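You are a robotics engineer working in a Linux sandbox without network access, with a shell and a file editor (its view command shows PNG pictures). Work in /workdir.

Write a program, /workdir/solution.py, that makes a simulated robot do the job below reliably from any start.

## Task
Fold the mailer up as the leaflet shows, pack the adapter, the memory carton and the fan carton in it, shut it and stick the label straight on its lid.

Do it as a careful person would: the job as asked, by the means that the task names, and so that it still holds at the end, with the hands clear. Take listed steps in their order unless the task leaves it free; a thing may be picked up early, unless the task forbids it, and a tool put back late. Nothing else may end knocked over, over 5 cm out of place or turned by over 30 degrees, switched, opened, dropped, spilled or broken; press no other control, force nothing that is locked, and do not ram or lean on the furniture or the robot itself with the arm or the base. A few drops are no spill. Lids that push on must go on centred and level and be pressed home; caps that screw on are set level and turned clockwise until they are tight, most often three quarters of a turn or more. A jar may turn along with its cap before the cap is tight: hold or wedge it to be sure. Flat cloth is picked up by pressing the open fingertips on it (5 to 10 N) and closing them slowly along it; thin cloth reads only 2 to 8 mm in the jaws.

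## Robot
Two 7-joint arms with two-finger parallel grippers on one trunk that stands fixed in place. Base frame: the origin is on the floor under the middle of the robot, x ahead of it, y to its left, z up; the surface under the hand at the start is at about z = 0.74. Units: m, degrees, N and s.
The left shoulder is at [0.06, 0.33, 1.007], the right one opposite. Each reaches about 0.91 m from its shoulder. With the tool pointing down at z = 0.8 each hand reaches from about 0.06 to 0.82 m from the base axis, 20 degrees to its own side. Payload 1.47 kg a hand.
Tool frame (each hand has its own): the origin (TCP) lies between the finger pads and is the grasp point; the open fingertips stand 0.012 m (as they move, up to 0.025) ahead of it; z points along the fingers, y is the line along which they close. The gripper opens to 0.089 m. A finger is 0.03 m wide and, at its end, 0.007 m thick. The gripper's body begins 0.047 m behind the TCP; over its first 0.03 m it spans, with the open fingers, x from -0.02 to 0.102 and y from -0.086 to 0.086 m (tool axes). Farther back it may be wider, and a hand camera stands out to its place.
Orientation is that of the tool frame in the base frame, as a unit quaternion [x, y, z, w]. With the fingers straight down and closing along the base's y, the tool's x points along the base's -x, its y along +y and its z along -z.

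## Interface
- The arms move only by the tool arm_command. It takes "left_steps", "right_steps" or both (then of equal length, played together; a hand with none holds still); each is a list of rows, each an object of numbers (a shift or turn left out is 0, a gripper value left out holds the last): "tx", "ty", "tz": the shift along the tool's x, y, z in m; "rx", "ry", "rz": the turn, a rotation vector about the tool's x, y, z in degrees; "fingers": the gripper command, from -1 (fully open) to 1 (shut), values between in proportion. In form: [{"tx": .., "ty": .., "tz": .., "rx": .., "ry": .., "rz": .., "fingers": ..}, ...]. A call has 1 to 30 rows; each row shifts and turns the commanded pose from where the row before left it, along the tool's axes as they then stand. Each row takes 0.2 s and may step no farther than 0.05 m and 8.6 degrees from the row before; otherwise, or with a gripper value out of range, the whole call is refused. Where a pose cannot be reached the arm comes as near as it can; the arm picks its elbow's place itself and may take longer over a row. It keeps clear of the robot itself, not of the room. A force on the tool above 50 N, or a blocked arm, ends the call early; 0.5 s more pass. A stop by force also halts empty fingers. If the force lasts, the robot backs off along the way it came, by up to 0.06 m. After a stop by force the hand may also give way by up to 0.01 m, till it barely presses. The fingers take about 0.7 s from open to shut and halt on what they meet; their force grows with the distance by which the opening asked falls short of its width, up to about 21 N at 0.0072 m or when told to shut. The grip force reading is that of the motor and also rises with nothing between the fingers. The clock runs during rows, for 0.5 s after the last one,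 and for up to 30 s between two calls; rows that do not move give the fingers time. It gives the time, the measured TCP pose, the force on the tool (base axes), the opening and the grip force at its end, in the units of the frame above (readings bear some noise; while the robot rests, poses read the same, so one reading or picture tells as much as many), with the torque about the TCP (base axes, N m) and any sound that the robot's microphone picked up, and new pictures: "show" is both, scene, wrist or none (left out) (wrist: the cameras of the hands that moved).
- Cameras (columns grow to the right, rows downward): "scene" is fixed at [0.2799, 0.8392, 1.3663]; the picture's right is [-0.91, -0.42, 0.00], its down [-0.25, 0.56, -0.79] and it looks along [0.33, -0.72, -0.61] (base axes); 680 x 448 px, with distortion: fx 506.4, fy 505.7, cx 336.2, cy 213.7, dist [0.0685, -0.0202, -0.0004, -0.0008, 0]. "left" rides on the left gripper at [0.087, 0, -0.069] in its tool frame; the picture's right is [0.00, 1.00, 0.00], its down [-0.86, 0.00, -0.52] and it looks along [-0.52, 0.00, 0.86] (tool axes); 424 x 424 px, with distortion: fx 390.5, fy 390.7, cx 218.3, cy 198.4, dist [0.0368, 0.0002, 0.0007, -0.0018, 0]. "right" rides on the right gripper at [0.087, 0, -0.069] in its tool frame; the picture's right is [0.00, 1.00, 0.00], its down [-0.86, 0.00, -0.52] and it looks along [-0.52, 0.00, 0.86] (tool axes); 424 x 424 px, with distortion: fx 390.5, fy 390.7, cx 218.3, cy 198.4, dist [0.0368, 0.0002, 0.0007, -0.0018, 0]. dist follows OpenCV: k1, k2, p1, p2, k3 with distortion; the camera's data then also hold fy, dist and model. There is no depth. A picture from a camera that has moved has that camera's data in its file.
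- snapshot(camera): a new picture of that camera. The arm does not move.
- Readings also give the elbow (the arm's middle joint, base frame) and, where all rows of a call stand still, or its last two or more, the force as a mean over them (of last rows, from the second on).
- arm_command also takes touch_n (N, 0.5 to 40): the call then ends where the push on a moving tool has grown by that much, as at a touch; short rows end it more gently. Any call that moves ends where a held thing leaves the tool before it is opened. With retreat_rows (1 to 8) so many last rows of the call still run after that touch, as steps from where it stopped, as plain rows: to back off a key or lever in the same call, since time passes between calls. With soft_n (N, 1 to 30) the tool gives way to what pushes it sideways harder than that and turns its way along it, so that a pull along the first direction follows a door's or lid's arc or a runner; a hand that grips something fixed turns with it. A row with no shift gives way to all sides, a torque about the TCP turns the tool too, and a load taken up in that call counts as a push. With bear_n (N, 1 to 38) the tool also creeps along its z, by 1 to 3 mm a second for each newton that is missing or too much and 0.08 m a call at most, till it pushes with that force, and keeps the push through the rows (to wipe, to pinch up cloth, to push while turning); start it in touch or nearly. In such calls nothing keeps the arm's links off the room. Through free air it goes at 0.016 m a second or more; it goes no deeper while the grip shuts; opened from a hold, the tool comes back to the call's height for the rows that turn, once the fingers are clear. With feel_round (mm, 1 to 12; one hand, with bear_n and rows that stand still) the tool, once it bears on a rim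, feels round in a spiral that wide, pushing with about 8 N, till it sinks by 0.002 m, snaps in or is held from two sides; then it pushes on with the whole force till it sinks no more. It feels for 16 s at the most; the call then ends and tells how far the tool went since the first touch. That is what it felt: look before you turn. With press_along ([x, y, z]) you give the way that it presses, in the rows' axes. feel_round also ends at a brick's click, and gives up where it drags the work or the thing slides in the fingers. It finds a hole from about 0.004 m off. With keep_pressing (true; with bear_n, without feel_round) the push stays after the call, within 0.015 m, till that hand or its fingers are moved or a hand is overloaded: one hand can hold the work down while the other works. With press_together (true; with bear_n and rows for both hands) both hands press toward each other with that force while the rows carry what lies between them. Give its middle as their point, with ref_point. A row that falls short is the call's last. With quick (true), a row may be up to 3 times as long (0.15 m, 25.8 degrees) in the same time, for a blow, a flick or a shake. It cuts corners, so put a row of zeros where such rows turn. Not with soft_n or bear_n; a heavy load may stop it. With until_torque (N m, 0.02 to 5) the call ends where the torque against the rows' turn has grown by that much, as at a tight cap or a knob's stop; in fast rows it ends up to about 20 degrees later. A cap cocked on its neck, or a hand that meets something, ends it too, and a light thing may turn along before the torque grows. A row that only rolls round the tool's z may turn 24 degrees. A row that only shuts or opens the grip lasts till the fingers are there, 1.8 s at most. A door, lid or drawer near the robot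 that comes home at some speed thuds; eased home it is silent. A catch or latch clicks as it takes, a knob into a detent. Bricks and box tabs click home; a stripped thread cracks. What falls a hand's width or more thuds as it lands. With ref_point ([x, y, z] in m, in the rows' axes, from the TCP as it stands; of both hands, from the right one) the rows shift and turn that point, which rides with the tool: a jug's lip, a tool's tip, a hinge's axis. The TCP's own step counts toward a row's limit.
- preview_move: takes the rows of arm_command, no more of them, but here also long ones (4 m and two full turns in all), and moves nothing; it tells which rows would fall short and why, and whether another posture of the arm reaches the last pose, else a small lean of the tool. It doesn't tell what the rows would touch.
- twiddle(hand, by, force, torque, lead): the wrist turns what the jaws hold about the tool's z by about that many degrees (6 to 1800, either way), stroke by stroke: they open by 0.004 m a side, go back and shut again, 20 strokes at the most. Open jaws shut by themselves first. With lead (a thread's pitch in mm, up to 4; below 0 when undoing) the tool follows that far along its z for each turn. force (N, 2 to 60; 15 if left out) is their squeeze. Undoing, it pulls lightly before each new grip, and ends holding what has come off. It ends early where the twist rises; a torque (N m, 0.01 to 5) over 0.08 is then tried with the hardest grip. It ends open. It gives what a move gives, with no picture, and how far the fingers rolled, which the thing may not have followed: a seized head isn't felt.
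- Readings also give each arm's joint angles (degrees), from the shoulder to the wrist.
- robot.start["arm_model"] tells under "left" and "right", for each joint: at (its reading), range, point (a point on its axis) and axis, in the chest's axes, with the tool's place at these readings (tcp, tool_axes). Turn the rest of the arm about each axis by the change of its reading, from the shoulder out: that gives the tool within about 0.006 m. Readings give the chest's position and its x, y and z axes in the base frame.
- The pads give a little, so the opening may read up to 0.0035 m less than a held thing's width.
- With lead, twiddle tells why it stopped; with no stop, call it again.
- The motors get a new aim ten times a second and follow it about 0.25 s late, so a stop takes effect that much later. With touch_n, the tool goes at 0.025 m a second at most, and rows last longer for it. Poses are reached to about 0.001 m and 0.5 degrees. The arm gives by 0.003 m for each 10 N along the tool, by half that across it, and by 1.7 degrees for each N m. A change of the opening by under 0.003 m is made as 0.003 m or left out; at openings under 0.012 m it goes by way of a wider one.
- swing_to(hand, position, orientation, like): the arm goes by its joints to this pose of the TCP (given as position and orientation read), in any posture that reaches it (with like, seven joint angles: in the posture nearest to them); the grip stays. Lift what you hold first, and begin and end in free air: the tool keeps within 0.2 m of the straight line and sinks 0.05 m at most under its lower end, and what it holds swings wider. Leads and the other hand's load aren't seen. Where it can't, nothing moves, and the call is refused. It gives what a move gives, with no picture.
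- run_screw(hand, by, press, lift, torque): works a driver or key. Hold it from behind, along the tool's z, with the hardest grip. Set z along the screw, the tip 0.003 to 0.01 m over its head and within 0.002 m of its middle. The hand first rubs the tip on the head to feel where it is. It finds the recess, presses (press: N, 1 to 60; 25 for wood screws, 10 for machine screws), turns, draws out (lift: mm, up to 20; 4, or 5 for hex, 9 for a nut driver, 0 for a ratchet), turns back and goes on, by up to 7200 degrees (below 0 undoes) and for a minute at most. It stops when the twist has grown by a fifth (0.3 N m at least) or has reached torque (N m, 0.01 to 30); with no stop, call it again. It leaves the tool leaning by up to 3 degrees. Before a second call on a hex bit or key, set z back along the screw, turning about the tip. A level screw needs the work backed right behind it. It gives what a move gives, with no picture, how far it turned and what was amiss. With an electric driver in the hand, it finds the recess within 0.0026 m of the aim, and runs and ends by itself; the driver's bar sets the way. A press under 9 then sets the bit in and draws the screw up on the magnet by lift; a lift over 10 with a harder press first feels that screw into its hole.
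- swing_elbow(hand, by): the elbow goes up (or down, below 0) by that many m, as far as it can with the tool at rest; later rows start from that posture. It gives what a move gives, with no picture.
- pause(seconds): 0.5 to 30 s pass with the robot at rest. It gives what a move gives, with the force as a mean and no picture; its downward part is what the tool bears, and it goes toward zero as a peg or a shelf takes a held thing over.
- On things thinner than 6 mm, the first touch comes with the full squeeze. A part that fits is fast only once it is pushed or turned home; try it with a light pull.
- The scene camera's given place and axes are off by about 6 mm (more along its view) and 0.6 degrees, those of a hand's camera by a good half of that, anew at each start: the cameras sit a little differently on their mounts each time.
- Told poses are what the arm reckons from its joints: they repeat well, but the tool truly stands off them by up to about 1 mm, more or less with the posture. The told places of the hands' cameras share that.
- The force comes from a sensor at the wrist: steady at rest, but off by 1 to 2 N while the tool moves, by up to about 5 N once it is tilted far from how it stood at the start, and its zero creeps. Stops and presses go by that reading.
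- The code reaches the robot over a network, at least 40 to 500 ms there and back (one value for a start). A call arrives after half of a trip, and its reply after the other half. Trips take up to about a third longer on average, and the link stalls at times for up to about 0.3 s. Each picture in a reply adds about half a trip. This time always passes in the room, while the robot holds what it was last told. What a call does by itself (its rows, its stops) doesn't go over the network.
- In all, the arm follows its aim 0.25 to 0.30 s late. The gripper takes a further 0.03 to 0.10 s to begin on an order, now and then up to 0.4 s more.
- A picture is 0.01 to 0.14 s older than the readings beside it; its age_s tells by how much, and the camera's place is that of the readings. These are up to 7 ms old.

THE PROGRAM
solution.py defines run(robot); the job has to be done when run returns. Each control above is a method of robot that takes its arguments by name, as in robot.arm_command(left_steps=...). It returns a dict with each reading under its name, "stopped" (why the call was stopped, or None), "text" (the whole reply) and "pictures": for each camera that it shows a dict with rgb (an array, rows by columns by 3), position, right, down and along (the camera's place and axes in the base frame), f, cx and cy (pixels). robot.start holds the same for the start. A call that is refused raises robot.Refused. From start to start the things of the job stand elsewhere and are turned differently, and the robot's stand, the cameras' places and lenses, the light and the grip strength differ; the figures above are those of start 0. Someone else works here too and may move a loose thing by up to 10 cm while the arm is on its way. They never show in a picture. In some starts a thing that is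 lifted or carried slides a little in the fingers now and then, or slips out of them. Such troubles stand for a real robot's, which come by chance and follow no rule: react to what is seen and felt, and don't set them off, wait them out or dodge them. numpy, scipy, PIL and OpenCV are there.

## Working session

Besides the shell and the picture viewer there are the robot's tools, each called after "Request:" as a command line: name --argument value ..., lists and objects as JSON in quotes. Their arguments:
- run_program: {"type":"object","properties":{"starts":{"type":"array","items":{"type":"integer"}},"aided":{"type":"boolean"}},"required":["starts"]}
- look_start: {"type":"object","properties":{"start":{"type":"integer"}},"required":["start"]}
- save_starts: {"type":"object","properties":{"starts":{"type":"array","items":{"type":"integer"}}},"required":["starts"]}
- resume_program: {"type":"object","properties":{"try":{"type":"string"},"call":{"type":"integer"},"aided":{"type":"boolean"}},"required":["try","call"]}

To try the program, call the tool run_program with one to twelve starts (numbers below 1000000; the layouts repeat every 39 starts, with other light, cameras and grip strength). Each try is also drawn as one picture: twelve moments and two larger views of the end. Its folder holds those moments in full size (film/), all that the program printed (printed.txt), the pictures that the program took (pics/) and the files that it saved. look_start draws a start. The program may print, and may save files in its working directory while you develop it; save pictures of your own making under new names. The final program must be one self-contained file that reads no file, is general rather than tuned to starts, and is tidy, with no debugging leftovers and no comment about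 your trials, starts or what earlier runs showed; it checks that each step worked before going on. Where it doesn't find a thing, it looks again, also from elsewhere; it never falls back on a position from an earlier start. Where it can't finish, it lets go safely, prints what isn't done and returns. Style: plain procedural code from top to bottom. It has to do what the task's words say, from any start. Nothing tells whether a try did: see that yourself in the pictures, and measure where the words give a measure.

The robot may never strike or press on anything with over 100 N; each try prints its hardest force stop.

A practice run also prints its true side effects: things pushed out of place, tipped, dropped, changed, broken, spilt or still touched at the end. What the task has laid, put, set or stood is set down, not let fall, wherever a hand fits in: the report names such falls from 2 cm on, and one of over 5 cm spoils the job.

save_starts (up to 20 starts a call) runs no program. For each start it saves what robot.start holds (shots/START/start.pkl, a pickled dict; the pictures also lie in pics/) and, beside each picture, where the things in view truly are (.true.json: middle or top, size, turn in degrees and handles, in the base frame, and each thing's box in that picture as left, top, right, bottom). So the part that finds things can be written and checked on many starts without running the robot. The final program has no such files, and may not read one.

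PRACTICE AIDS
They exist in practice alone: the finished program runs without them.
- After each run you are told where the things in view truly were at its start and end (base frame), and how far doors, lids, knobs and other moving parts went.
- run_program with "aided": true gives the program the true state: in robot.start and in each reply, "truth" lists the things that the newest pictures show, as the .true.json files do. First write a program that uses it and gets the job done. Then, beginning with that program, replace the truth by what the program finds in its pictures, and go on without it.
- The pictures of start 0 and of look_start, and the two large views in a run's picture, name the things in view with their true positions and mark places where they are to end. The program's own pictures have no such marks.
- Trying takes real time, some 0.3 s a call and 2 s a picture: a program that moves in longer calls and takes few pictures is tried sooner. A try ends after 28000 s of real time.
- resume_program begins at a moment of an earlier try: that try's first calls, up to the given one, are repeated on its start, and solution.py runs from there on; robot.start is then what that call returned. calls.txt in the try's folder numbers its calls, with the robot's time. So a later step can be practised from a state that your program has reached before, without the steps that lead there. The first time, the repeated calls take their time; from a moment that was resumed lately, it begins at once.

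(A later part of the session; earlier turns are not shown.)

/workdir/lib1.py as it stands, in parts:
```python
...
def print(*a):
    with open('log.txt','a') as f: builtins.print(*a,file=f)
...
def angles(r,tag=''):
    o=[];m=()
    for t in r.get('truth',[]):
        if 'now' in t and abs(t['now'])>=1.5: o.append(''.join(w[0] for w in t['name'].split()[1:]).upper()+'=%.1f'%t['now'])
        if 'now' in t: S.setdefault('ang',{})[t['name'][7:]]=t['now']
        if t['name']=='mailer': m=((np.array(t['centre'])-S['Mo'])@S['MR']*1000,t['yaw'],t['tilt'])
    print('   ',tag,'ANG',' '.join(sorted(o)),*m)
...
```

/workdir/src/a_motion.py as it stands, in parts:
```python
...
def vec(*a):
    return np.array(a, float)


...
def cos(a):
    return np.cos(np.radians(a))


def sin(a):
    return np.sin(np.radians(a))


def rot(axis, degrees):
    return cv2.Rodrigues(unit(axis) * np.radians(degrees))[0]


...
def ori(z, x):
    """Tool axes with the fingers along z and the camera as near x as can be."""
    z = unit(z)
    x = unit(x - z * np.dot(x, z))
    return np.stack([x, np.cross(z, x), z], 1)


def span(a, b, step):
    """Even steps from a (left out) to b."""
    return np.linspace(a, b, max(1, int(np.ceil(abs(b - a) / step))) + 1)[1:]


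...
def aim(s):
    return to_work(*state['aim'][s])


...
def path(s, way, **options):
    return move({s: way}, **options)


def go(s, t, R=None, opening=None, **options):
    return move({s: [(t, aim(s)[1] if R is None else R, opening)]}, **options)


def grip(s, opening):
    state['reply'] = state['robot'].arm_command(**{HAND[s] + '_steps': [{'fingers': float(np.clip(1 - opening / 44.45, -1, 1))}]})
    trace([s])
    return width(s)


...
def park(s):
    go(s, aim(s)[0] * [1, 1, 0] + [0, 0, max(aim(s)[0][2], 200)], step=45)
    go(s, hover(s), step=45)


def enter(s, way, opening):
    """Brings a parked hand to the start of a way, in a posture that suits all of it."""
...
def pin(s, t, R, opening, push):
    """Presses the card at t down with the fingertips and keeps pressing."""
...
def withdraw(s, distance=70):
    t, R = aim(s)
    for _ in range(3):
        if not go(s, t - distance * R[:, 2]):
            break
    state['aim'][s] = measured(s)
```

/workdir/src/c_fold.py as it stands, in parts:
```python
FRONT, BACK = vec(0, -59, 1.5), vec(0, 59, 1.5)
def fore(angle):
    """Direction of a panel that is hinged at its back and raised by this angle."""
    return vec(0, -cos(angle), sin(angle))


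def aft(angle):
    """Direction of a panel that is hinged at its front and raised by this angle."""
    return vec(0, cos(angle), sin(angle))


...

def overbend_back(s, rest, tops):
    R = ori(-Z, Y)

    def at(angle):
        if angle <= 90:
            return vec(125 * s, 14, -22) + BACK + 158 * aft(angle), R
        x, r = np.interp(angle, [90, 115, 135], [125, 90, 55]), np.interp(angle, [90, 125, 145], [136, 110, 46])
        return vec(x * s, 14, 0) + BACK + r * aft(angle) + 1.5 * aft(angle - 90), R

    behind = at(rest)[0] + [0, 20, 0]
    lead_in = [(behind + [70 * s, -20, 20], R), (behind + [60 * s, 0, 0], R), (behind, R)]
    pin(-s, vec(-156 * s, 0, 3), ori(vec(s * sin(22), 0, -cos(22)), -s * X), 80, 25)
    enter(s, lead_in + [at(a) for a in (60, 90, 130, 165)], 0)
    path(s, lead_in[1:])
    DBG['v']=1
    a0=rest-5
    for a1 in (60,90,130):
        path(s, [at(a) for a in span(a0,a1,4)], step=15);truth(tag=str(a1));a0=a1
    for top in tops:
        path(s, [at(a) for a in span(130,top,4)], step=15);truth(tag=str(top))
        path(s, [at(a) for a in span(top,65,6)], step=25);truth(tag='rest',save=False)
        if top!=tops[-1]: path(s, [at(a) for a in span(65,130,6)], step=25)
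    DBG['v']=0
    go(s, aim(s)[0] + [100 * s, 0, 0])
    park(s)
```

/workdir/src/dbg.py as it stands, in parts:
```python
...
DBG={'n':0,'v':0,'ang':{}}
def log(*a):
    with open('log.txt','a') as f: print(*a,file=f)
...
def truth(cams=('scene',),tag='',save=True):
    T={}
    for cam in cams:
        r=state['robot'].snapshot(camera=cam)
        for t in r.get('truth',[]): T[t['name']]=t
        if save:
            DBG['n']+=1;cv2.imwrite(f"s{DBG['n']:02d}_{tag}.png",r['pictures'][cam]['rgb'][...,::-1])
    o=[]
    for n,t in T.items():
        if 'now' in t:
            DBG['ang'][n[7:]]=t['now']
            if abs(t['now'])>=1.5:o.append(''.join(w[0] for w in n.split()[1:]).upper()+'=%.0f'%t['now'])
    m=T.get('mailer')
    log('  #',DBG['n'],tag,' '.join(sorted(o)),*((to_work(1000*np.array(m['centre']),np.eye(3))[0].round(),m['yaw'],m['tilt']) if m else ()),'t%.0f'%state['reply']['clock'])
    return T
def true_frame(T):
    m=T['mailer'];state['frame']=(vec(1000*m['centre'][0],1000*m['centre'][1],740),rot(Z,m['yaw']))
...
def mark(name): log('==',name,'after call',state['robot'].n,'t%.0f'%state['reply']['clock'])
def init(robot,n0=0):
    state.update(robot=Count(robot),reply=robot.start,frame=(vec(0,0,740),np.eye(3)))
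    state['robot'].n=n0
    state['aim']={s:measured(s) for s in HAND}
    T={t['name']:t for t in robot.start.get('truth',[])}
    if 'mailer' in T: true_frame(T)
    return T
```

View /workdir/v/a.png

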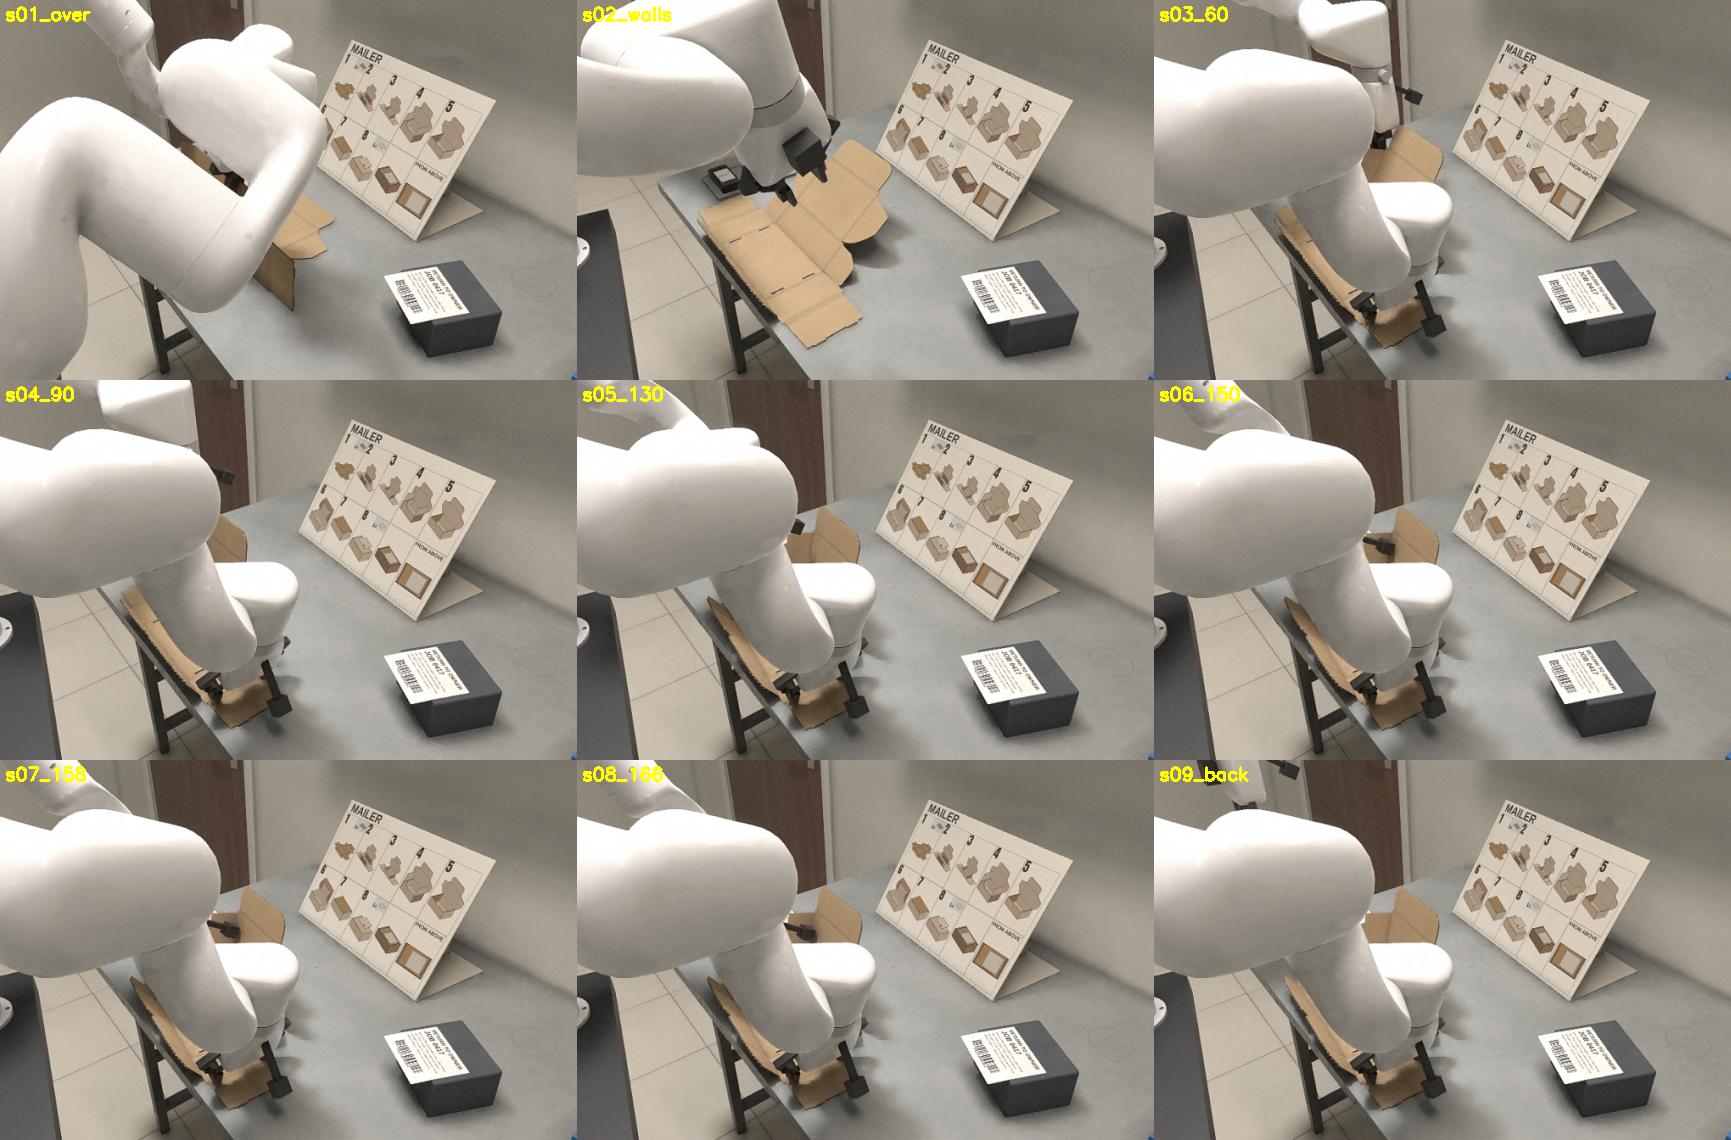

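View /workdir/runs/026_start6/film.png

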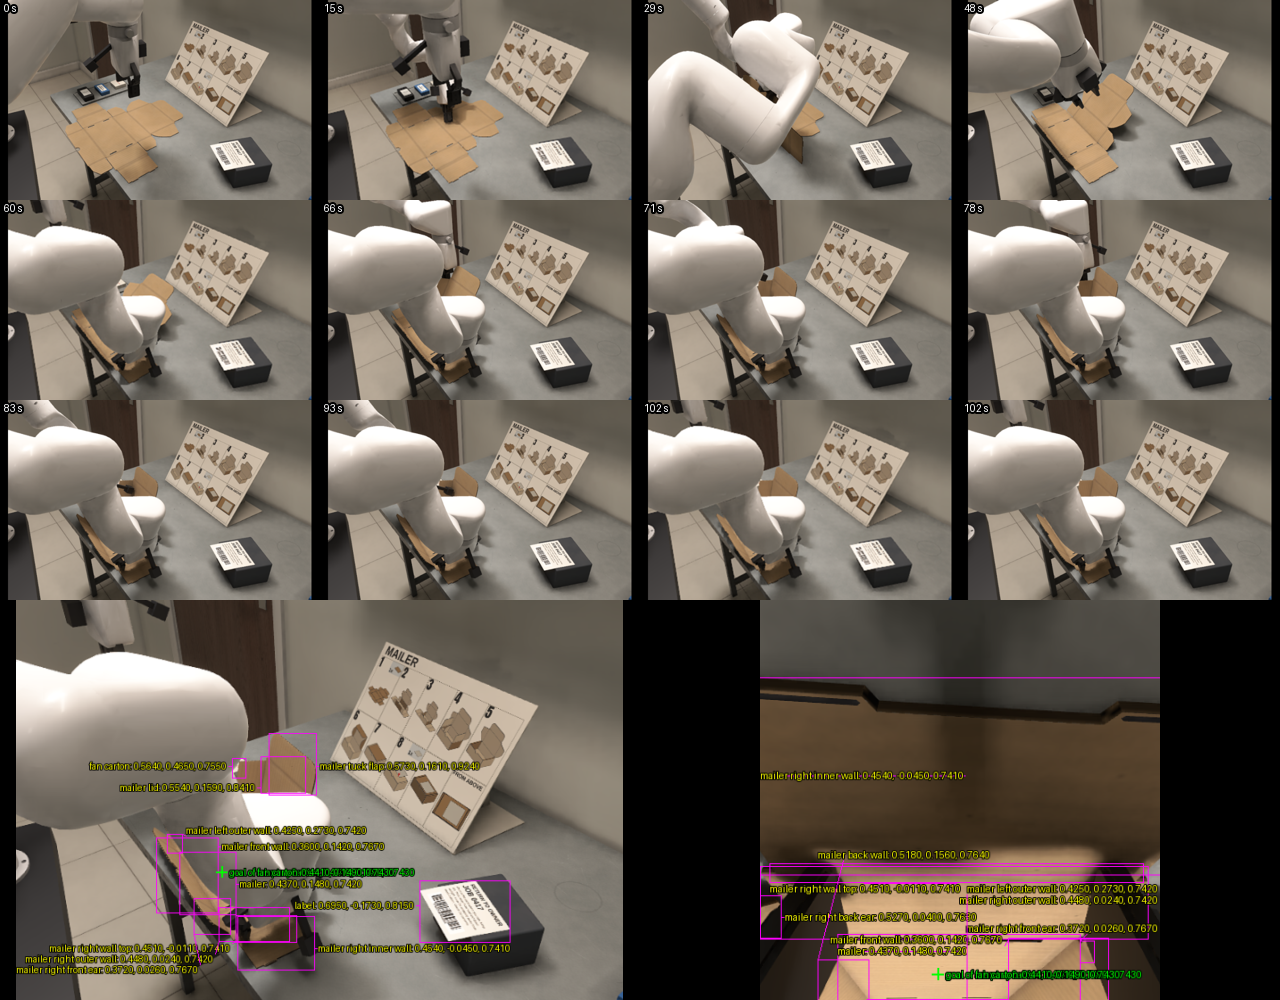

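```bash
cd /workdir; python3 - <<'E'
s=open('src/c_fold.py').read()
i=s.index('def overbend_back')
s=s[:i]+'''def overbend_back(s, rest, tops):
    R = ori(-Z, Y)
    ALL=('scene','left','right')

    def at(angle):
        if angle <= 90:
            return vec(30 * s, 16, -25) + BACK + 236 * aft(angle), R
        r = np.interp(angle, [90, 112, 122], [211, 150, 46])
        return vec(30 * s, 16, 0) + BACK + r * aft(angle) + 1.5 * aft(angle - 90), R

    behind = at(rest)[0] + [0, 25, 0]
    lead_in = [(behind * [1, 1, 0] + [0, 0, 250], R), (behind, R)]
    pin(-s, vec(-156 * s, 0, 3), ori(vec(s * sin(22), 0, -cos(22)), -s * X), 80, 25)
    enter(s, lead_in + [at(a) for a in (60, 90, 130, 165)], 0)
    path(s, lead_in[1:])
    DBG['v']=1
    a0=rest-5
    for a1 in (60,75,90,112,122,135):
        path(s, [at(a) for a in span(a0,a1,2)], step=15);truth(ALL,tag=str(a1));a0=a1
    for top in tops:
        path(s, [at(a) for a in span(135,top,4)], step=15);truth(ALL,tag=str(top))
        path(s, [(vec(30 * s, 16, 0) + BACK + 46 * aft(a), ori(vec(0,-.5,-1),Y)) for a in span(top,75,6)], step=25);truth(ALL,tag='rest')
    DBG['v']=0
    go(s, aim(s)[0] + [0, 80, 0])
    park(s)
'''
open('src/c_fold.py','w').write(s)
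s=open('src/dbg.py').read()
s=s.replace("""        if save:
            DBG['n']+=1;cv2.imwrite(f"s{DBG['n']:02d}_{tag}.png",r['pictures'][cam]['rgb'][...,::-1])
""","""        ims.append(cv2.resize(r['pictures'][cam]['rgb'][...,::-1],(644 if cam=='scene' else 424,424)))
    if save:
        DBG['n']+=1;cv2.imwrite(f"s{DBG['n']:02d}_{tag}.png",np.hstack(ims))
""").replace("    T={}\n    for cam","    T={};ims=[]\n    for cam")
s=s.replace("if abs(t['now'])>=1.5:o","if abs(t['now'])>=1.5 or n[7:] in('lid','back wall','front wall'):o")
open('src/dbg.py','w').write(s)
E
cat > r1.py <<'E'
def run(robot):
    init(robot,26)
    try:
        T=truth(tag='walls');true_frame(T)
        overbend_back(-1,43,(150,))
        T=truth(tag='back');mark('back')
    except Trouble as e: log('TROUBLE',e)
E
./mk r1.py; sed -n 22,30p runs/026_start6/calls.txt | cut -c1-150
```

```text
22 44.1 s arm_command
23 45.2 s arm_command
24 46.5 s arm_command
25 48.3 s arm_command
26 48.4 s snapshot
27 52.8 s swing_to
28 54.6 s arm_command
29 55.6 s arm_command
30 56.8 s arm_command
```

Request:
resume_program --try "026_start6" --call 26 --aided true

```text
start 6: the program ran to its end; ended at 94 s after 45 calls; force stops 0; side effects: post box right inner is still touched; picture: runs/027_start6/film.png
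truly, at the start (base frame, m): mailer middle [0.421, 0.153, 0.741], turned -80.0 degrees; adapter middle [0.408, 0.443, 0.758], turned 98.0 degrees; mailer inside top [0.425, 0.154, 0.743], turned -80.0 degrees; memory carton middle [0.483, 0.454, 0.754], turned 98.0 degrees; fan carton middle [0.564, 0.465, 0.755], turned 98.0 degrees; label middle [0.695, -0.173, 0.815], turned -103.0 degrees; mailer right outer wall middle [0.442, 0.03, 0.741], turned to -0.0 degrees (shut 90.0, open 0.0); mailer right wall top middle [0.448, -0.005, 0.741], turned to 0.0 degrees (shut 90.0, open 0.0); mailer right inner wall middle [0.453, -0.038, 0.741], turned to 0.0 degrees (shut 90.0, open 0.0); mailer right back ear middle [0.528, 0.054, 0.741], turned to 0.0 degrees (shut 90.0, open 0.0); mailer right front ear middle [0.352, 0.023, 0.741], turned to -0.0 degrees (shut 90.0, open 0.0); mailer back wall middle [0.51, 0.168, 0.741], turned to -0.0 degrees (shut 90.0, open 0.0); mailer right lid wing middle [0.616, 0.08, 0.741], turned to 0.0 degrees (shut 90.0, open 0.0); mailer front wall middle [0.332, 0.138, 0.741], turned to -0.0 degrees (shut 90.0, open 0.0); mailer lid middle [0.597, 0.183, 0.741], turned to -0.0 degrees (shut 90.0, open 0.0); grey work tray middle [0.489, 0.454, 0.744], turned 98.0 degrees
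truly, at the end (base frame, m): mailer middle [0.421, 0.151, 0.742], turned -80.0 degrees; mailer inside top [0.425, 0.152, 0.743], turned -80.0 degrees; fan carton middle [0.564, 0.465, 0.755], turned 98.0 degrees; label middle [0.695, -0.173, 0.815], turned -103.0 degrees; mailer right wall top middle [0.449, -0.006, 0.741], turned to -0.4 degrees (shut 90.0, open 0.0); mailer right inner wall middle [0.454, -0.04, 0.741], turned to 0.4 degrees (shut 90.0, open 0.0); mailer right outer wall middle [0.443, 0.028, 0.742], turned to -0.0 degrees (shut 90.0, open 0.0); mailer right back ear middle [0.522, 0.051, 0.761], turned to 0.6 degrees (shut 90.0, open 0.0); mailer right front ear middle [0.364, 0.023, 0.765], turned to 0.0 degrees (shut 90.0, open 0.0); mailer back wall middle [0.504, 0.165, 0.762], turned to 39.2 degrees (shut 90.0, open 0.0); mailer front wall middle [0.344, 0.138, 0.766], turned to 50.4 degrees (shut 90.0, open 0.0); mailer lid middle [0.494, 0.164, 0.828], turned to 86.7 degrees (shut 90.0, open 0.0); mailer left lid wing middle [0.476, 0.268, 0.829], turned to -1.3 degrees (shut 90.0, open 0.0); mailer left outer wall middle [0.4, 0.274, 0.742], turned to 0.1 degrees (shut 90.0, open 0.0); mailer left back ear middle [0.483, 0.28, 0.761], turned to 0.2 degrees (shut 90.0, open 0.0); mailer left front ear middle [0.324, 0.252, 0.765], turned to 0.0 degrees (shut 90.0, open 0.0)
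truly, parts that move: mailer right outer wall turns from 90 (shut) to 0 (open) degrees: -0 at the start, -0.3 to 0.3 on the way, -0 at the end; mailer right wall top turns from 90 (shut) to 0 (open) degrees: 0 at the start, -0.4 to 0 on the way, -0.4 at the end; mailer right inner wall turns from 90 (shut) to 0 (open) degrees: 0 at the start, 0 to 0.4 on the way, 0.4 at the end; mailer right back ear turns from 90 (shut) to 0 (open) degrees: 0 at the start, 0 to 0.6 on the way, 0.6 at the end; mailer right front ear turns from 90 (shut) to 0 (open) degrees: -0 at the start, -0 to -0 on the way, 0 at the end; mailer back wall turns from 90 (shut) to 0 (open) degrees: -0 at the start, -0 to 91.4 on the way, 39.2 at the end; mailer right lid wing turns from 90 (shut) to 0 (open) degrees: 0 at the start, 0 to 0.7 on the way, 0.7 at the end; mailer front wall turns from 90 (shut) to 0 (open) degrees: -0 at the start, -0 to 125.1 on the way, 50.4 at the end
```

```bash
cd /workdir; ./lg
```

```text
 # 1 walls [0 0 1] -80.0 0 t48
enter 1 cost 0.8 [30.3 -14 -6.8 119.3 21 70.5 97.3]
r [152 2 -2] e [-0.9 1.2 -2.7] F [1.5 -5.5 24.8] w84.7 
enter -1 cost 1.4 [-0.3 -38.5 -5.5 134.2 -3.5 84.2 5.7]
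l [-30 193 181] F [0.2 0.5 0.2] w0.0 
 # 2 60 BW=59 FW=64 L=2 [0 0 2] -80.0 0 t69
l [-30 136 205] F [0.4 0.5 0 ] w0.0 
 # 3 75 BW=72 FW=64 L=4 [0 0 2] -80.0 0 t71
l [-30 74 213] F [0.5 0.3 0 ] w0.0 
 # 4 90 BW=86 FW=64 L=6 [0 0 2] -80.0 0 t74
l [-30 19 143] e [-0 -0.9 2 ] F [-0.9 -1.4 3.8] w0.0 
 # 5 112 BW=68 FW=64 L=67 [0 0 2] -80.0 0 t77
l [-29 57 49] e [0.6 5.5 7.3] F [-2.1 2.8 12.1] w0.0 
 # 6 122 BW=52 FW=57 L=136 [0 0 1] -80.0 0 t80
l [-28 53 47] e [1.6 9.3 11.9] F [-1.5 5.3 17.7] w0.0 
 # 7 135 BW=52 FW=55 L=137 LLW=-4 [0 0 1] -80.0 0 t83
l [-28 50 45] e [2.4 14 18.8] F [-3 7.7 28.8] w0.0 
 # 8 150 BW=52 FW=51 L=140 LLW=-9 TF=-4 [0 0 1] -80.0 0 t85
l [-30 87 46] F [0.9 -0.3 2.2] w0.0 
 # 9 rest BW=27 FW=50 L=126 [0 0 2] -80.0 0 t89
 # 10 back BW=39 FW=50 L=87 [0 0 2] -80.0 0 t94
== back after call 71 t94
```

```bash
cd /workdir; python3 - <<'E'
s=open('src/c_fold.py').read()
i=s.index('def overbend_back')
s=s[:i]+'''def overbend_back(s, top):
    """Sweeps the lid forward from behind, so that the back wall stays upright."""
    def at(angle):
        R = ori(rot(X, -np.interp(angle, [100, 150], [0, 30])) @ -Z, Y)
        corner = BACK + 236 * aft(angle) - 28 * Z if angle < 90 else BACK + 208 * aft(angle) + 1.5 * aft(angle - 90)
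        return vec(30 * s, 0, 0) + corner + 16 * R[:, 0], R

    sweep = [at(a) for a in span(28, top, 3)]
    lead_in = [(sweep[0][0] * [1, 1, 0] + 260 * Z, sweep[0][1])]
    pin(-s, vec(-156 * s, 0, 3), ori(vec(s * sin(22), 0, -cos(22)), -s * X), 80, 25)
    enter(s, lead_in + sweep, 0)
    ALL=('scene','left','right');DBG['v']=1
    for i in range(0,len(sweep),7):
        path(s,sweep[i:i+7]);truth(ALL,str(i),False)
    DBG['v']=0
    path(s, [at(a) for a in span(top, 66, 5)])
    go(s, aim(s)[0] + [0, 20, 80])
    park(s)
'''
open('src/c_fold.py','w').write(s)
E
cat > r1.py <<'E'
def run(robot):
    init(robot,26)
    try:
        T=truth(tag='walls');true_frame(T)
        overbend_back(-1,160)
        T=truth(('scene','left','right'),tag='back');mark('back')
    except Trouble as e: log('TROUBLE',e)
E
./mk r1.py
```

```text
(no output)
```

Request:
resume_program --try "026_start6" --call 26 --aided true

```text
start 6: the program ran to its end; ended at 91 s after 43 calls; force stops 0; side effects: post box right inner is still touched; picture: runs/028_start6/film.png
truly, at the start (base frame, m): mailer middle [0.421, 0.153, 0.741], turned -80.0 degrees; adapter middle [0.408, 0.443, 0.758], turned 98.0 degrees; mailer inside top [0.425, 0.154, 0.743], turned -80.0 degrees; memory carton middle [0.483, 0.454, 0.754], turned 98.0 degrees; fan carton middle [0.564, 0.465, 0.755], turned 98.0 degrees; label middle [0.695, -0.173, 0.815], turned -103.0 degrees; mailer right outer wall middle [0.442, 0.03, 0.741], turned to -0.0 degrees (shut 90.0, open 0.0); mailer right wall top middle [0.448, -0.005, 0.741], turned to 0.0 degrees (shut 90.0, open 0.0); mailer right inner wall middle [0.453, -0.038, 0.741], turned to 0.0 degrees (shut 90.0, open 0.0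); mailer right back ear middle [0.528, 0.054, 0.741], turned to 0.0 degrees (shut 90.0, open 0.0); mailer right front ear middle [0.352, 0.023, 0.741], turned to -0.0 degrees (shut 90.0, open 0.0); mailer back wall middle [0.51, 0.168, 0.741], turned to -0.0 degrees (shut 90.0, open 0.0); mailer right lid wing middle [0.616, 0.08, 0.741], turned to 0.0 degrees (shut 90.0, open 0.0); mailer front wall middle [0.332, 0.138, 0.741], turned to -0.0 degrees (shut 90.0, open 0.0); mailer lid middle [0.597, 0.183, 0.741], turned to -0.0 degrees (shut 90.0, open 0.0); grey work tray middle [0.489, 0.454, 0.744], turned 98.0 degrees
truly, at the end (base frame, m): mailer middle [0.421, 0.151, 0.742], turned -80.0 degrees; adapter middle [0.408, 0.443, 0.758], turned 98.0 degrees; mailer inside top [0.425, 0.152, 0.743], turned -80.0 degrees; label middle [0.695, -0.173, 0.815], turned -103.0 degrees; mailer right wall top middle [0.449, -0.006, 0.741], turned to -0.4 degrees (shut 90.0, open 0.0); mailer right inner wall middle [0.454, -0.04, 0.741], turned to 0.5 degrees (shut 90.0, open 0.0); mailer right outer wall middle [0.443, 0.028, 0.742], turned to -0.0 degrees (shut 90.0, open 0.0); mailer right front ear middle [0.366, 0.024, 0.766], turned to 0.0 degrees (shut 90.0, open 0.0); mailer back wall middle [0.486, 0.163, 0.772], turned to 76.9 degrees (shut 90.0, open 0.0); mailer front wall middle [0.346, 0.138, 0.767], turned to 55.7 degrees (shut 90.0, open 0.0); mailer lid middle [0.493, 0.164, 0.86], turned to 13.1 degrees (shut 90.0, open 0.0); mailer tuck flap middle [0.493, 0.164, 0.946], turned to 1.5 degrees (shut 90.0, open 0.0); mailer left outer wall middle [0.4, 0.274, 0.742], turned to 0.0 degrees (shut 90.0, open 0.0); mailer left front ear middle [0.327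, 0.253, 0.766], turned to 0.0 degrees (shut 90.0, open 0.0); mailer left wall top middle [0.394, 0.309, 0.742], turned to -0.0 degrees (shut 90.0, open 0.0); mailer left inner wall middle [0.388, 0.343, 0.742], turned to -0.0 degrees (shut 90.0, open 0.0)
truly, parts that move: mailer right outer wall turns from 90 (shut) to 0 (open) degrees: -0 at the start, -0.1 to 0.3 on the way, -0 at the end; mailer right wall top turns from 90 (shut) to 0 (open) degrees: 0 at the start, -0.4 to 0 on the way, -0.4 at the end; mailer right inner wall turns from 90 (shut) to 0 (open) degrees: 0 at the start, 0 to 0.5 on the way, 0.5 at the end; mailer right back ear turns from 90 (shut) to 0 (open) degrees: 0 at the start, -8.9 to 0.6 on the way, -1.4 at the end; mailer right front ear turns from 90 (shut) to 0 (open) degrees: -0 at the start, -0 to -0 on the way, 0 at the end; mailer back wall turns from 90 (shut) to 0 (open) degrees: -0 at the start, -0 to 140.3 on the way, 76.9 at the end; mailer right lid wing turns from 90 (shut) to 0 (open) degrees: 0 at the start, 0 to 0.7 on the way, 0 at the end; mailer front wall turns from 90 (shut) to 0 (open) degrees: -0 at the start, -0 to 63.8 on the way, 55.7 at the end
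```

```bash
cd /workdir; ./lg
```

```text
 # 1 walls [0 0 1] -80.0 0 t48
enter 1 cost 0.8 [30.3 -14 -6.8 119.3 21 70.5 97.3]
r [152 2 -2] e [-0.9 1.2 -2.7] F [1.5 -5.5 24.8] w84.7 
enter -1 cost 1.6 [-0.3 -38.5 -5.5 134.2 -3.5 84.2 5.7]
l [-30 231 152] F [0.2 0.6 0.2] w0.0 
 # 1 0 BW=48 FW=64 L=0 [0 0 2] -80.0 0 t67
l [-30 157 196] F [0.4 0.2 -0.1] w0.0 
 # 1 7 BW=68 FW=64 L=3 [0 0 2] -80.0 0 t70
l [-30 73 210] F [0.6 0.5 -0.1] w0.0 
 # 1 14 BW=87 FW=64 L=6 [0 0 2] -80.0 0 t72
l [-30 -1 194] F [-0 0.9 0.3] w0.0 
 # 1 21 BW=106 FW=64 L=7 [0 0 2] -80.0 0 t74
l [-31 -66 150] F [-0.2 0.6 0.6] w0.0 
 # 1 28 BW=128 FW=64 L=7 RBE=-5 [0 0 2] -80.0 0 t77
l [-30 -113 87] F [0.4 0.3 2 ] w0.0 
 # 1 35 BW=139 FW=64 L=24 RBE=-8 TF=2 [0 0 2] -80.0 0 t79
l [-30 -120 67] e [-0.1 1.9 0.5] F [0.1 1.4 2.3] w0.0 
 # 1 42 BW=140 FW=56 L=32 RBE=-9 TF=2 [0 0 2] -80.0 0 t80
 # 2 back BW=77 FW=56 L=13 TF=2 [0 0 2] -80.0 0 t91
== back after call 69 t91
```

```bash
cd /workdir; cat tools/summ.py | head -30; ls shots/6 shots/6/pics; python3 - <<'E'
import json,glob,numpy as np,cv2
def R(a): a=np.radians(a);return np.array([[np.cos(a),-np.sin(a)],[np.sin(a),np.cos(a)]])
print(json.load(open(glob.glob('shots/6/pics/*scene*.true.json')[0])) if 0 else '')
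f=glob.glob('shots/6/pics/*scene*.true.json')[0];d=json.load(open(f));print(type(d),str(d)[:600])
E
```

```text
import json,pickle,numpy as np
for s in range(39):
    T={}
    for c in ('scene','left','right'):
        for t in json.load(open(f'shots/{s}/pics/000_{c}.true.json'))['things']: T[t['name']]=t
    st=pickle.load(open(f'shots/{s}/start.pkl','rb'))
    def f(n):
        t=T.get(n)
        if not t: return n+' none'
        return f"{n[:7]} {t['centre']} {t['yaw']:.0f} {[round(x*1000) for x in t['size']]}"
    print(s,f('mailer'),'|',f('label'),'|',f('label feeder'))
    print('    ',f('adapter'),'|',f('memory carton'),'|',f('fan carton'), len(T))
shots/6:
pics
start.pkl

shots/6/pics:
000_left.json
000_left.png
000_left.true.json
000_right.json
000_right.png
000_right.true.json
000_scene.json
000_scene.png
000_scene.true.json

<class 'dict'> {'time_s': 0.0, 'things': [{'name': 'mailer', 'centre': [0.421, 0.153, 0.741], 'size': [0.186, 0.118, 0.003], 'yaw': -80.0, 'tilt': 0, 'foot_top_z': [0.74, 0.743], 'box': [168, 261, 289, 355]}, {'name': 'adapter', 'centre': [0.408, 0.443, 0.758], 'size': [0.088, 0.044, 0.024], 'yaw': 98.0, 'tilt': 0, 'foot_top_z': [0.746, 0.77], 'box': [155, 194, 194, 229]}, {'name': 'mailer inside', 'top': [0.425, 0.154, 0.743], 'size': [0.142, 0.091], 'yaw': -80.0}, {'name': 'memory carton', 'centre': [0.483, 0.454, 0.754], 'size': [0.078, 0.04, 0.017], 'yaw': 98.0, 'tilt': 0, 'foot_top_z': [0.746, 0.763], '
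```

```bash
cd /workdir; cat > tools/lay.py <<'E'
import json,numpy as np,cv2
def R(a): a=np.radians(a);return np.array([[np.cos(a),-np.sin(a)],[np.sin(a),np.cos(a)]])
def things(s):
    T={}
    for c in ('scene','left','right'):
        for t in json.load(open(f'shots/{s}/pics/000_{c}.true.json'))['things']: T[t['name']]=t
    return T
if __name__=='__main__':
    tiles=[]
    for s in range(39):
        T=things(s);im=np.full((200,290,3),255,np.uint8)
        def px(P): P=np.array(P);return np.stack([145-P[:,1]*200,200-P[:,0]*200],1).astype(np.int32)
        def box(t,col,sz=None,off=(0,0)):
            w,h=sz or t['size'][:2];P=(np.array([[-w,-h],[w,-h],[w,h],[-w,h]])/2+off)@R(t['yaw']).T+t['centre'][:2];cv2.fillPoly(im,[px(P)],col)
        m=T.get('mailer')
        if m:
            for sz,off in (((.456,.12),(0,0)),((.292,.24),(0,0)),((.164,.41),(0,.09)),((.272,.08),(0,.185))): box(m,(110,160,210),sz,off)
        for n,c in (('grey work tray',(170,170,170)),('label feeder',(60,60,60)),('label',(200,220,220)),('adapter',(0,0,0)),('memory carton',(255,0,0)),('fan carton',(0,0,255))):
            if n in T: box(T[n],c)
        for y in (.33,-.33): cv2.circle(im,tuple(px([[.06,y]])[0].tolist()),4,(0,0,0),-1)
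        cv2.line(im,(0,100),(290,100),(200,255,200));cv2.line(im,(145,0),(145,200),(200,255,200))
        cv2.putText(im,str(s),(3,15),0,.5,(0,0,255));cv2.rectangle(im,(0,0),(289,199),(0,0,0));tiles.append(im)
    tiles+=[tiles[0]*0]*3
    cv2.imwrite('v/b.png',np.vstack([np.hstack(tiles[i:i+6]) for i in range(0,42,6)]))
E
python3 tools/lay.py
```

```text
(no output)
```

View /workdir/v/b.png

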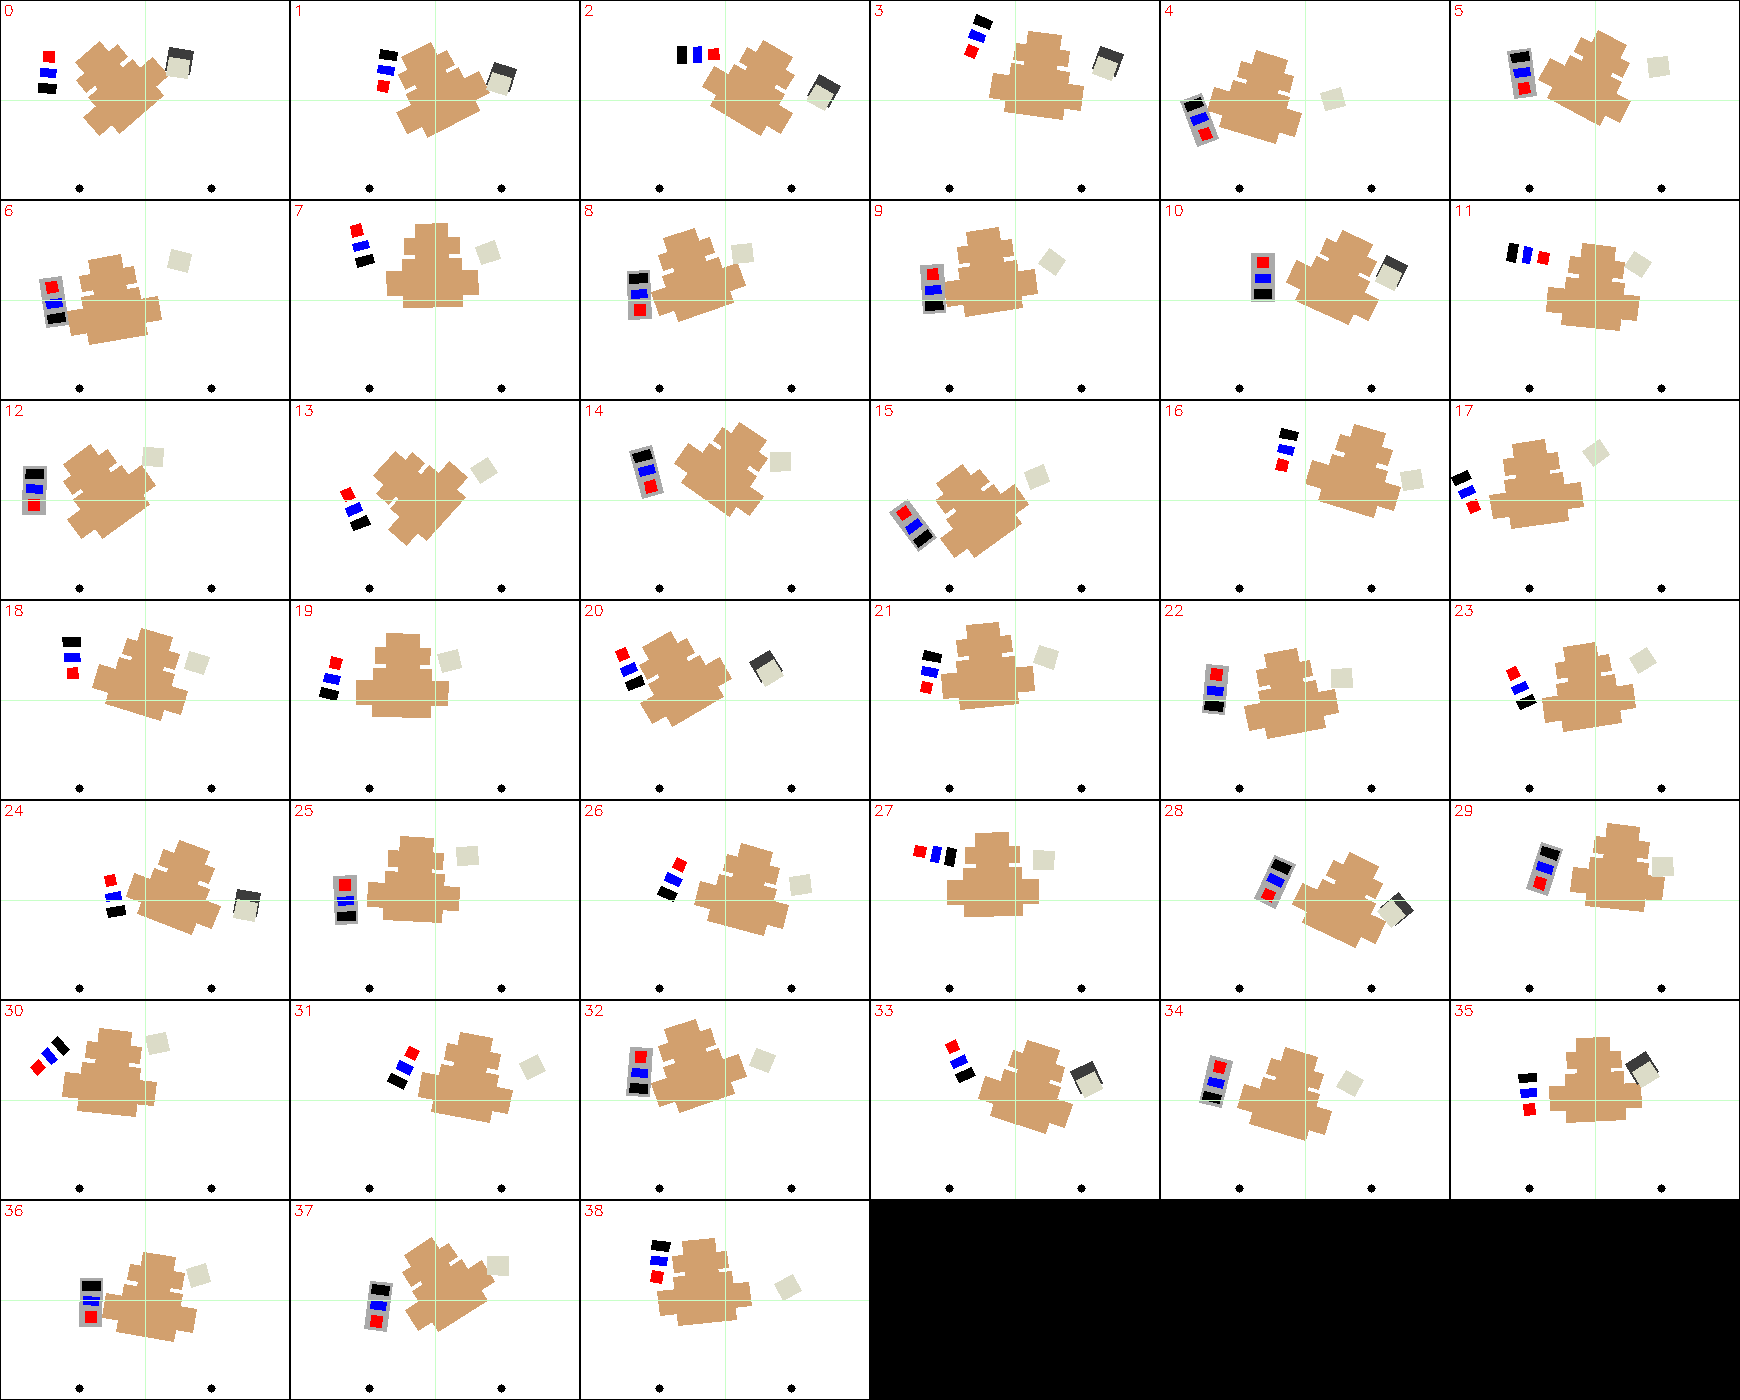

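```bash
cd /workdir; python3 - <<'E'
s=open('src/c_fold.py').read()
s=s.replace("pin(-s, vec(-156 * s, 0, 3)","pin(-s, vec(-185 * s, 0, 3)")
s=s.replace("""    ALL=('scene','left','right');DBG['v']=1
    for i in range(0,len(sweep),7):
        path(s,sweep[i:i+7]);truth(ALL,str(i),False)
    DBG['v']=0
    path(s, [at(a) for a in span(top, 66, 5)])
    go(s, aim(s)[0] + [0, 20, 80])
    park(s)
""","""    path(s, sweep + [at(a) for a in span(top, 66, 5)])
    go(s, aim(s)[0] + [0, 20, 80])
    park(s)
    withdraw(-s)
    park(-s)


def leaning(s, out, near, camera):
    \"\"\"Tool axes with the wrist tipped out to its own side and toward the robot by these angles.\"\"\"
    return ori(rot(X, near) @ vec(-s * sin(out), 0, -cos(out)), camera)


def standoff(n, R):
    \"\"\"How far from the middle of a panel with normal n the shut fingertips stand when they touch it.\"\"\"
    a, b, c = n @ R
    return 1.5 + 16 * abs(a) + max(6.5 * abs(b), 12.5 * abs(b) + 10 * c)


def hold_front(s):
    \"\"\"Pinches the front wall and stands it upright.\"\"\"
    def at(angle, r=33):
        return vec(48 * s, 0, 0) + FRONT + r * fore(angle), ori(-fore(angle) - 0.55 * s * X, s * X)

    t, R = at(68)
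    way = [(t - 70 * R[:, 2], R), (t, R)]
    enter(s, way + [at(90)], 36)
    path(s, way)
    grip(s, 0)
    path(s, [at(a) for a in span(68, 90, 4)])


def fold_ear(s, end, top=160):
    \"\"\"Turns an ear in and presses it nearly flat to its wall; end is 1 at the back and -1 at the front.\"\"\"
    def at(angle):
        out = np.interp(angle, [60, 160], [35, 15]) if end > 0 else 20
        near = np.interp(angle, [5, 45, 70], [0, 20, 30]) if end > 0 else 0
        R = leaning(s, out, near, s * X)
        along, n = vec(s * cos(angle), -end * sin(angle), 0), vec(s * sin(angle), end * cos(angle), 0)
        return vec(90 * s, 60 * end, 27) + np.interp(angle, [0, 60], [46, 36]) * along + standoff(n, R) * n, R

    t, R = at(0)
    t = t + 14 * end * Y
    lead_in = [(t - 200 * R[:, 2], R), (t, R)]
    sweep = [at(a) for a in np.r_[0, span(0, top, 6), span(top, 70, 10)]]
    if end > 0:
        enter(s, lead_in + sweep, 0)
    path(s, lead_in)
    DBG['v']=1
    for i in range(0,len(sweep),9):
        path(s,sweep[i:i+9]);truth(ALL,'ear%d'%i,False)
    DBG['v']=0
    go(s, aim(s)[0] + [20 * s, -20 * (end > 0), 110])
""")
open('src/c_fold.py','w').write(s)
E
echo "ALL=('scene','left','right')" >> src/dbg.py
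cat > r1.py <<'E'
def run(robot):
    init(robot,26)
    try:
        T=truth(tag='walls',save=False);true_frame(T)
        overbend_back(-1,157)
        T=truth(ALL,tag='back');true_frame(T);mark('back')
        hold_front(-1);truth(ALL,tag='held');mark('held')
        fold_ear(1,1);truth(ALL,tag='ear')
        fold_ear(1,-1);truth(ALL,tag='ear');park(1);mark('ears')
    except Trouble as e: log('TROUBLE',e)
E
./mk r1.py
```

```text
(no output)
```

Request:
resume_program --try "026_start6" --call 26 --aided true

```text
start 6: the program ran to its end; ended at 140 s after 83 calls; force stops 1, the hardest at 52 N; side effects: post box front is still touched; picture: runs/029_start6/film.png
truly, at the start (base frame, m): mailer middle [0.421, 0.153, 0.741], turned -80.0 degrees; adapter middle [0.408, 0.443, 0.758], turned 98.0 degrees; mailer inside top [0.425, 0.154, 0.743], turned -80.0 degrees; memory carton middle [0.483, 0.454, 0.754], turned 98.0 degrees; fan carton middle [0.564, 0.465, 0.755], turned 98.0 degrees; label middle [0.695, -0.173, 0.815], turned -103.0 degrees; mailer right outer wall middle [0.442, 0.03, 0.741], turned to -0.0 degrees (shut 90.0, open 0.0); mailer right wall top middle [0.448, -0.005, 0.741], turned to 0.0 degrees (shut 90.0, open 0.0); mailer right inner wall middle [0.453, -0.038, 0.741], turned to 0.0 degrees (shut 90.0, open 0.0); mailer right back ear middle [0.528, 0.054, 0.741], turned to 0.0 degrees (shut 90.0, open 0.0); mailer right front ear middle [0.352, 0.023, 0.741], turned to -0.0 degrees (shut 90.0, open 0.0); mailer back wall middle [0.51, 0.168, 0.741], turned to -0.0 degrees (shut 90.0, open 0.0); mailer right lid wing middle [0.616, 0.08, 0.741], turned to 0.0 degrees (shut 90.0, open 0.0);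 mailer front wall middle [0.332, 0.138, 0.741], turned to -0.0 degrees (shut 90.0, open 0.0); mailer lid middle [0.597, 0.183, 0.741], turned to -0.0 degrees (shut 90.0, open 0.0); grey work tray middle [0.489, 0.454, 0.744], turned 98.0 degrees
truly, at the end (base frame, m): mailer middle [0.414, 0.178, 0.746], turned -79.0 degrees; adapter middle [0.401, 0.475, 0.758], turned 89.0 degrees; mailer inside top [0.418, 0.179, 0.747], turned -79.0 degrees; memory carton middle [0.476, 0.475, 0.754], turned 89.0 degrees; fan carton middle [0.557, 0.473, 0.755], turned 89.0 degrees; label middle [0.695, -0.173, 0.815], turned -103.0 degrees; mailer front wall middle [0.356, 0.168, 0.778], turned to 89.7 degrees (shut 90.0, open 0.0); mailer left front ear middle [0.333, 0.281, 0.772], turned to 0.0 degrees (shut 90.0, open 0.0); mailer left outer wall middle [0.389, 0.301, 0.742], turned to 2.1 degrees (shut 90.0, open 0.0); mailer left wall top middle [0.382, 0.335, 0.742], turned to 0.2 degrees (shut 90.0, open 0.0); mailer back wall middle [0.485, 0.193, 0.773], turned to 64.8 degrees (shut 90.0, open 0.0); mailer left back ear middle [0.462, 0.307, 0.768], turned to -0.0 degrees (shut 90.0, open 0.0); mailer right front ear middle [0.379, 0.054, 0.781], turned to -0.0 degrees (shut 90.0, open 0.0); mailer left inner wall middle [0.376, 0.368, 0.743], turned to 0.1 degrees (shut 90.0, open 0.0); mailer right outer wall middle [0.439, 0.056, 0.75], turned to -0.8 degrees (shut 90.0, open 0.0); mailer lid middle [0.528, 0.205, 0.85], turned to -6.3 degrees (shut 90.0, open 0.0)
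truly, parts that move: mailer right outer wall turns from 90 (shut) to 0 (open) degrees: -0 at the start, -7.6 to 0.3 on the way, -0.8 at the end; mailer right wall top turns from 90 (shut) to 0 (open) degrees: 0 at the start, -0.2 to 5.9 on the way, 0.9 at the end; mailer right inner wall turns from 90 (shut) to 0 (open) degrees: 0 at the start, 0 to 1.2 on the way, 1.2 at the end; mailer right back ear turns from 90 (shut) to 0 (open) degrees: 0 at the start, -5.4 to 12.1 on the way, -0.3 at the end; mailer right front ear turns from 90 (shut) to 0 (open) degrees: -0 at the start, -0 to -0 on the way, -0 at the end; mailer back wall turns from 90 (shut) to 0 (open) degrees: -0 at the start, -0 to 128 on the way, 64.8 at the end; mailer right lid wing turns from 90 (shut) to 0 (open) degrees: 0 at the start, 0 to 0.7 on the way, 0.1 at the end; mailer front wall turns from 90 (shut) to 0 (open) degrees: -0 at the start, -0 to 90.6 on the way, 89.7 at the end
```

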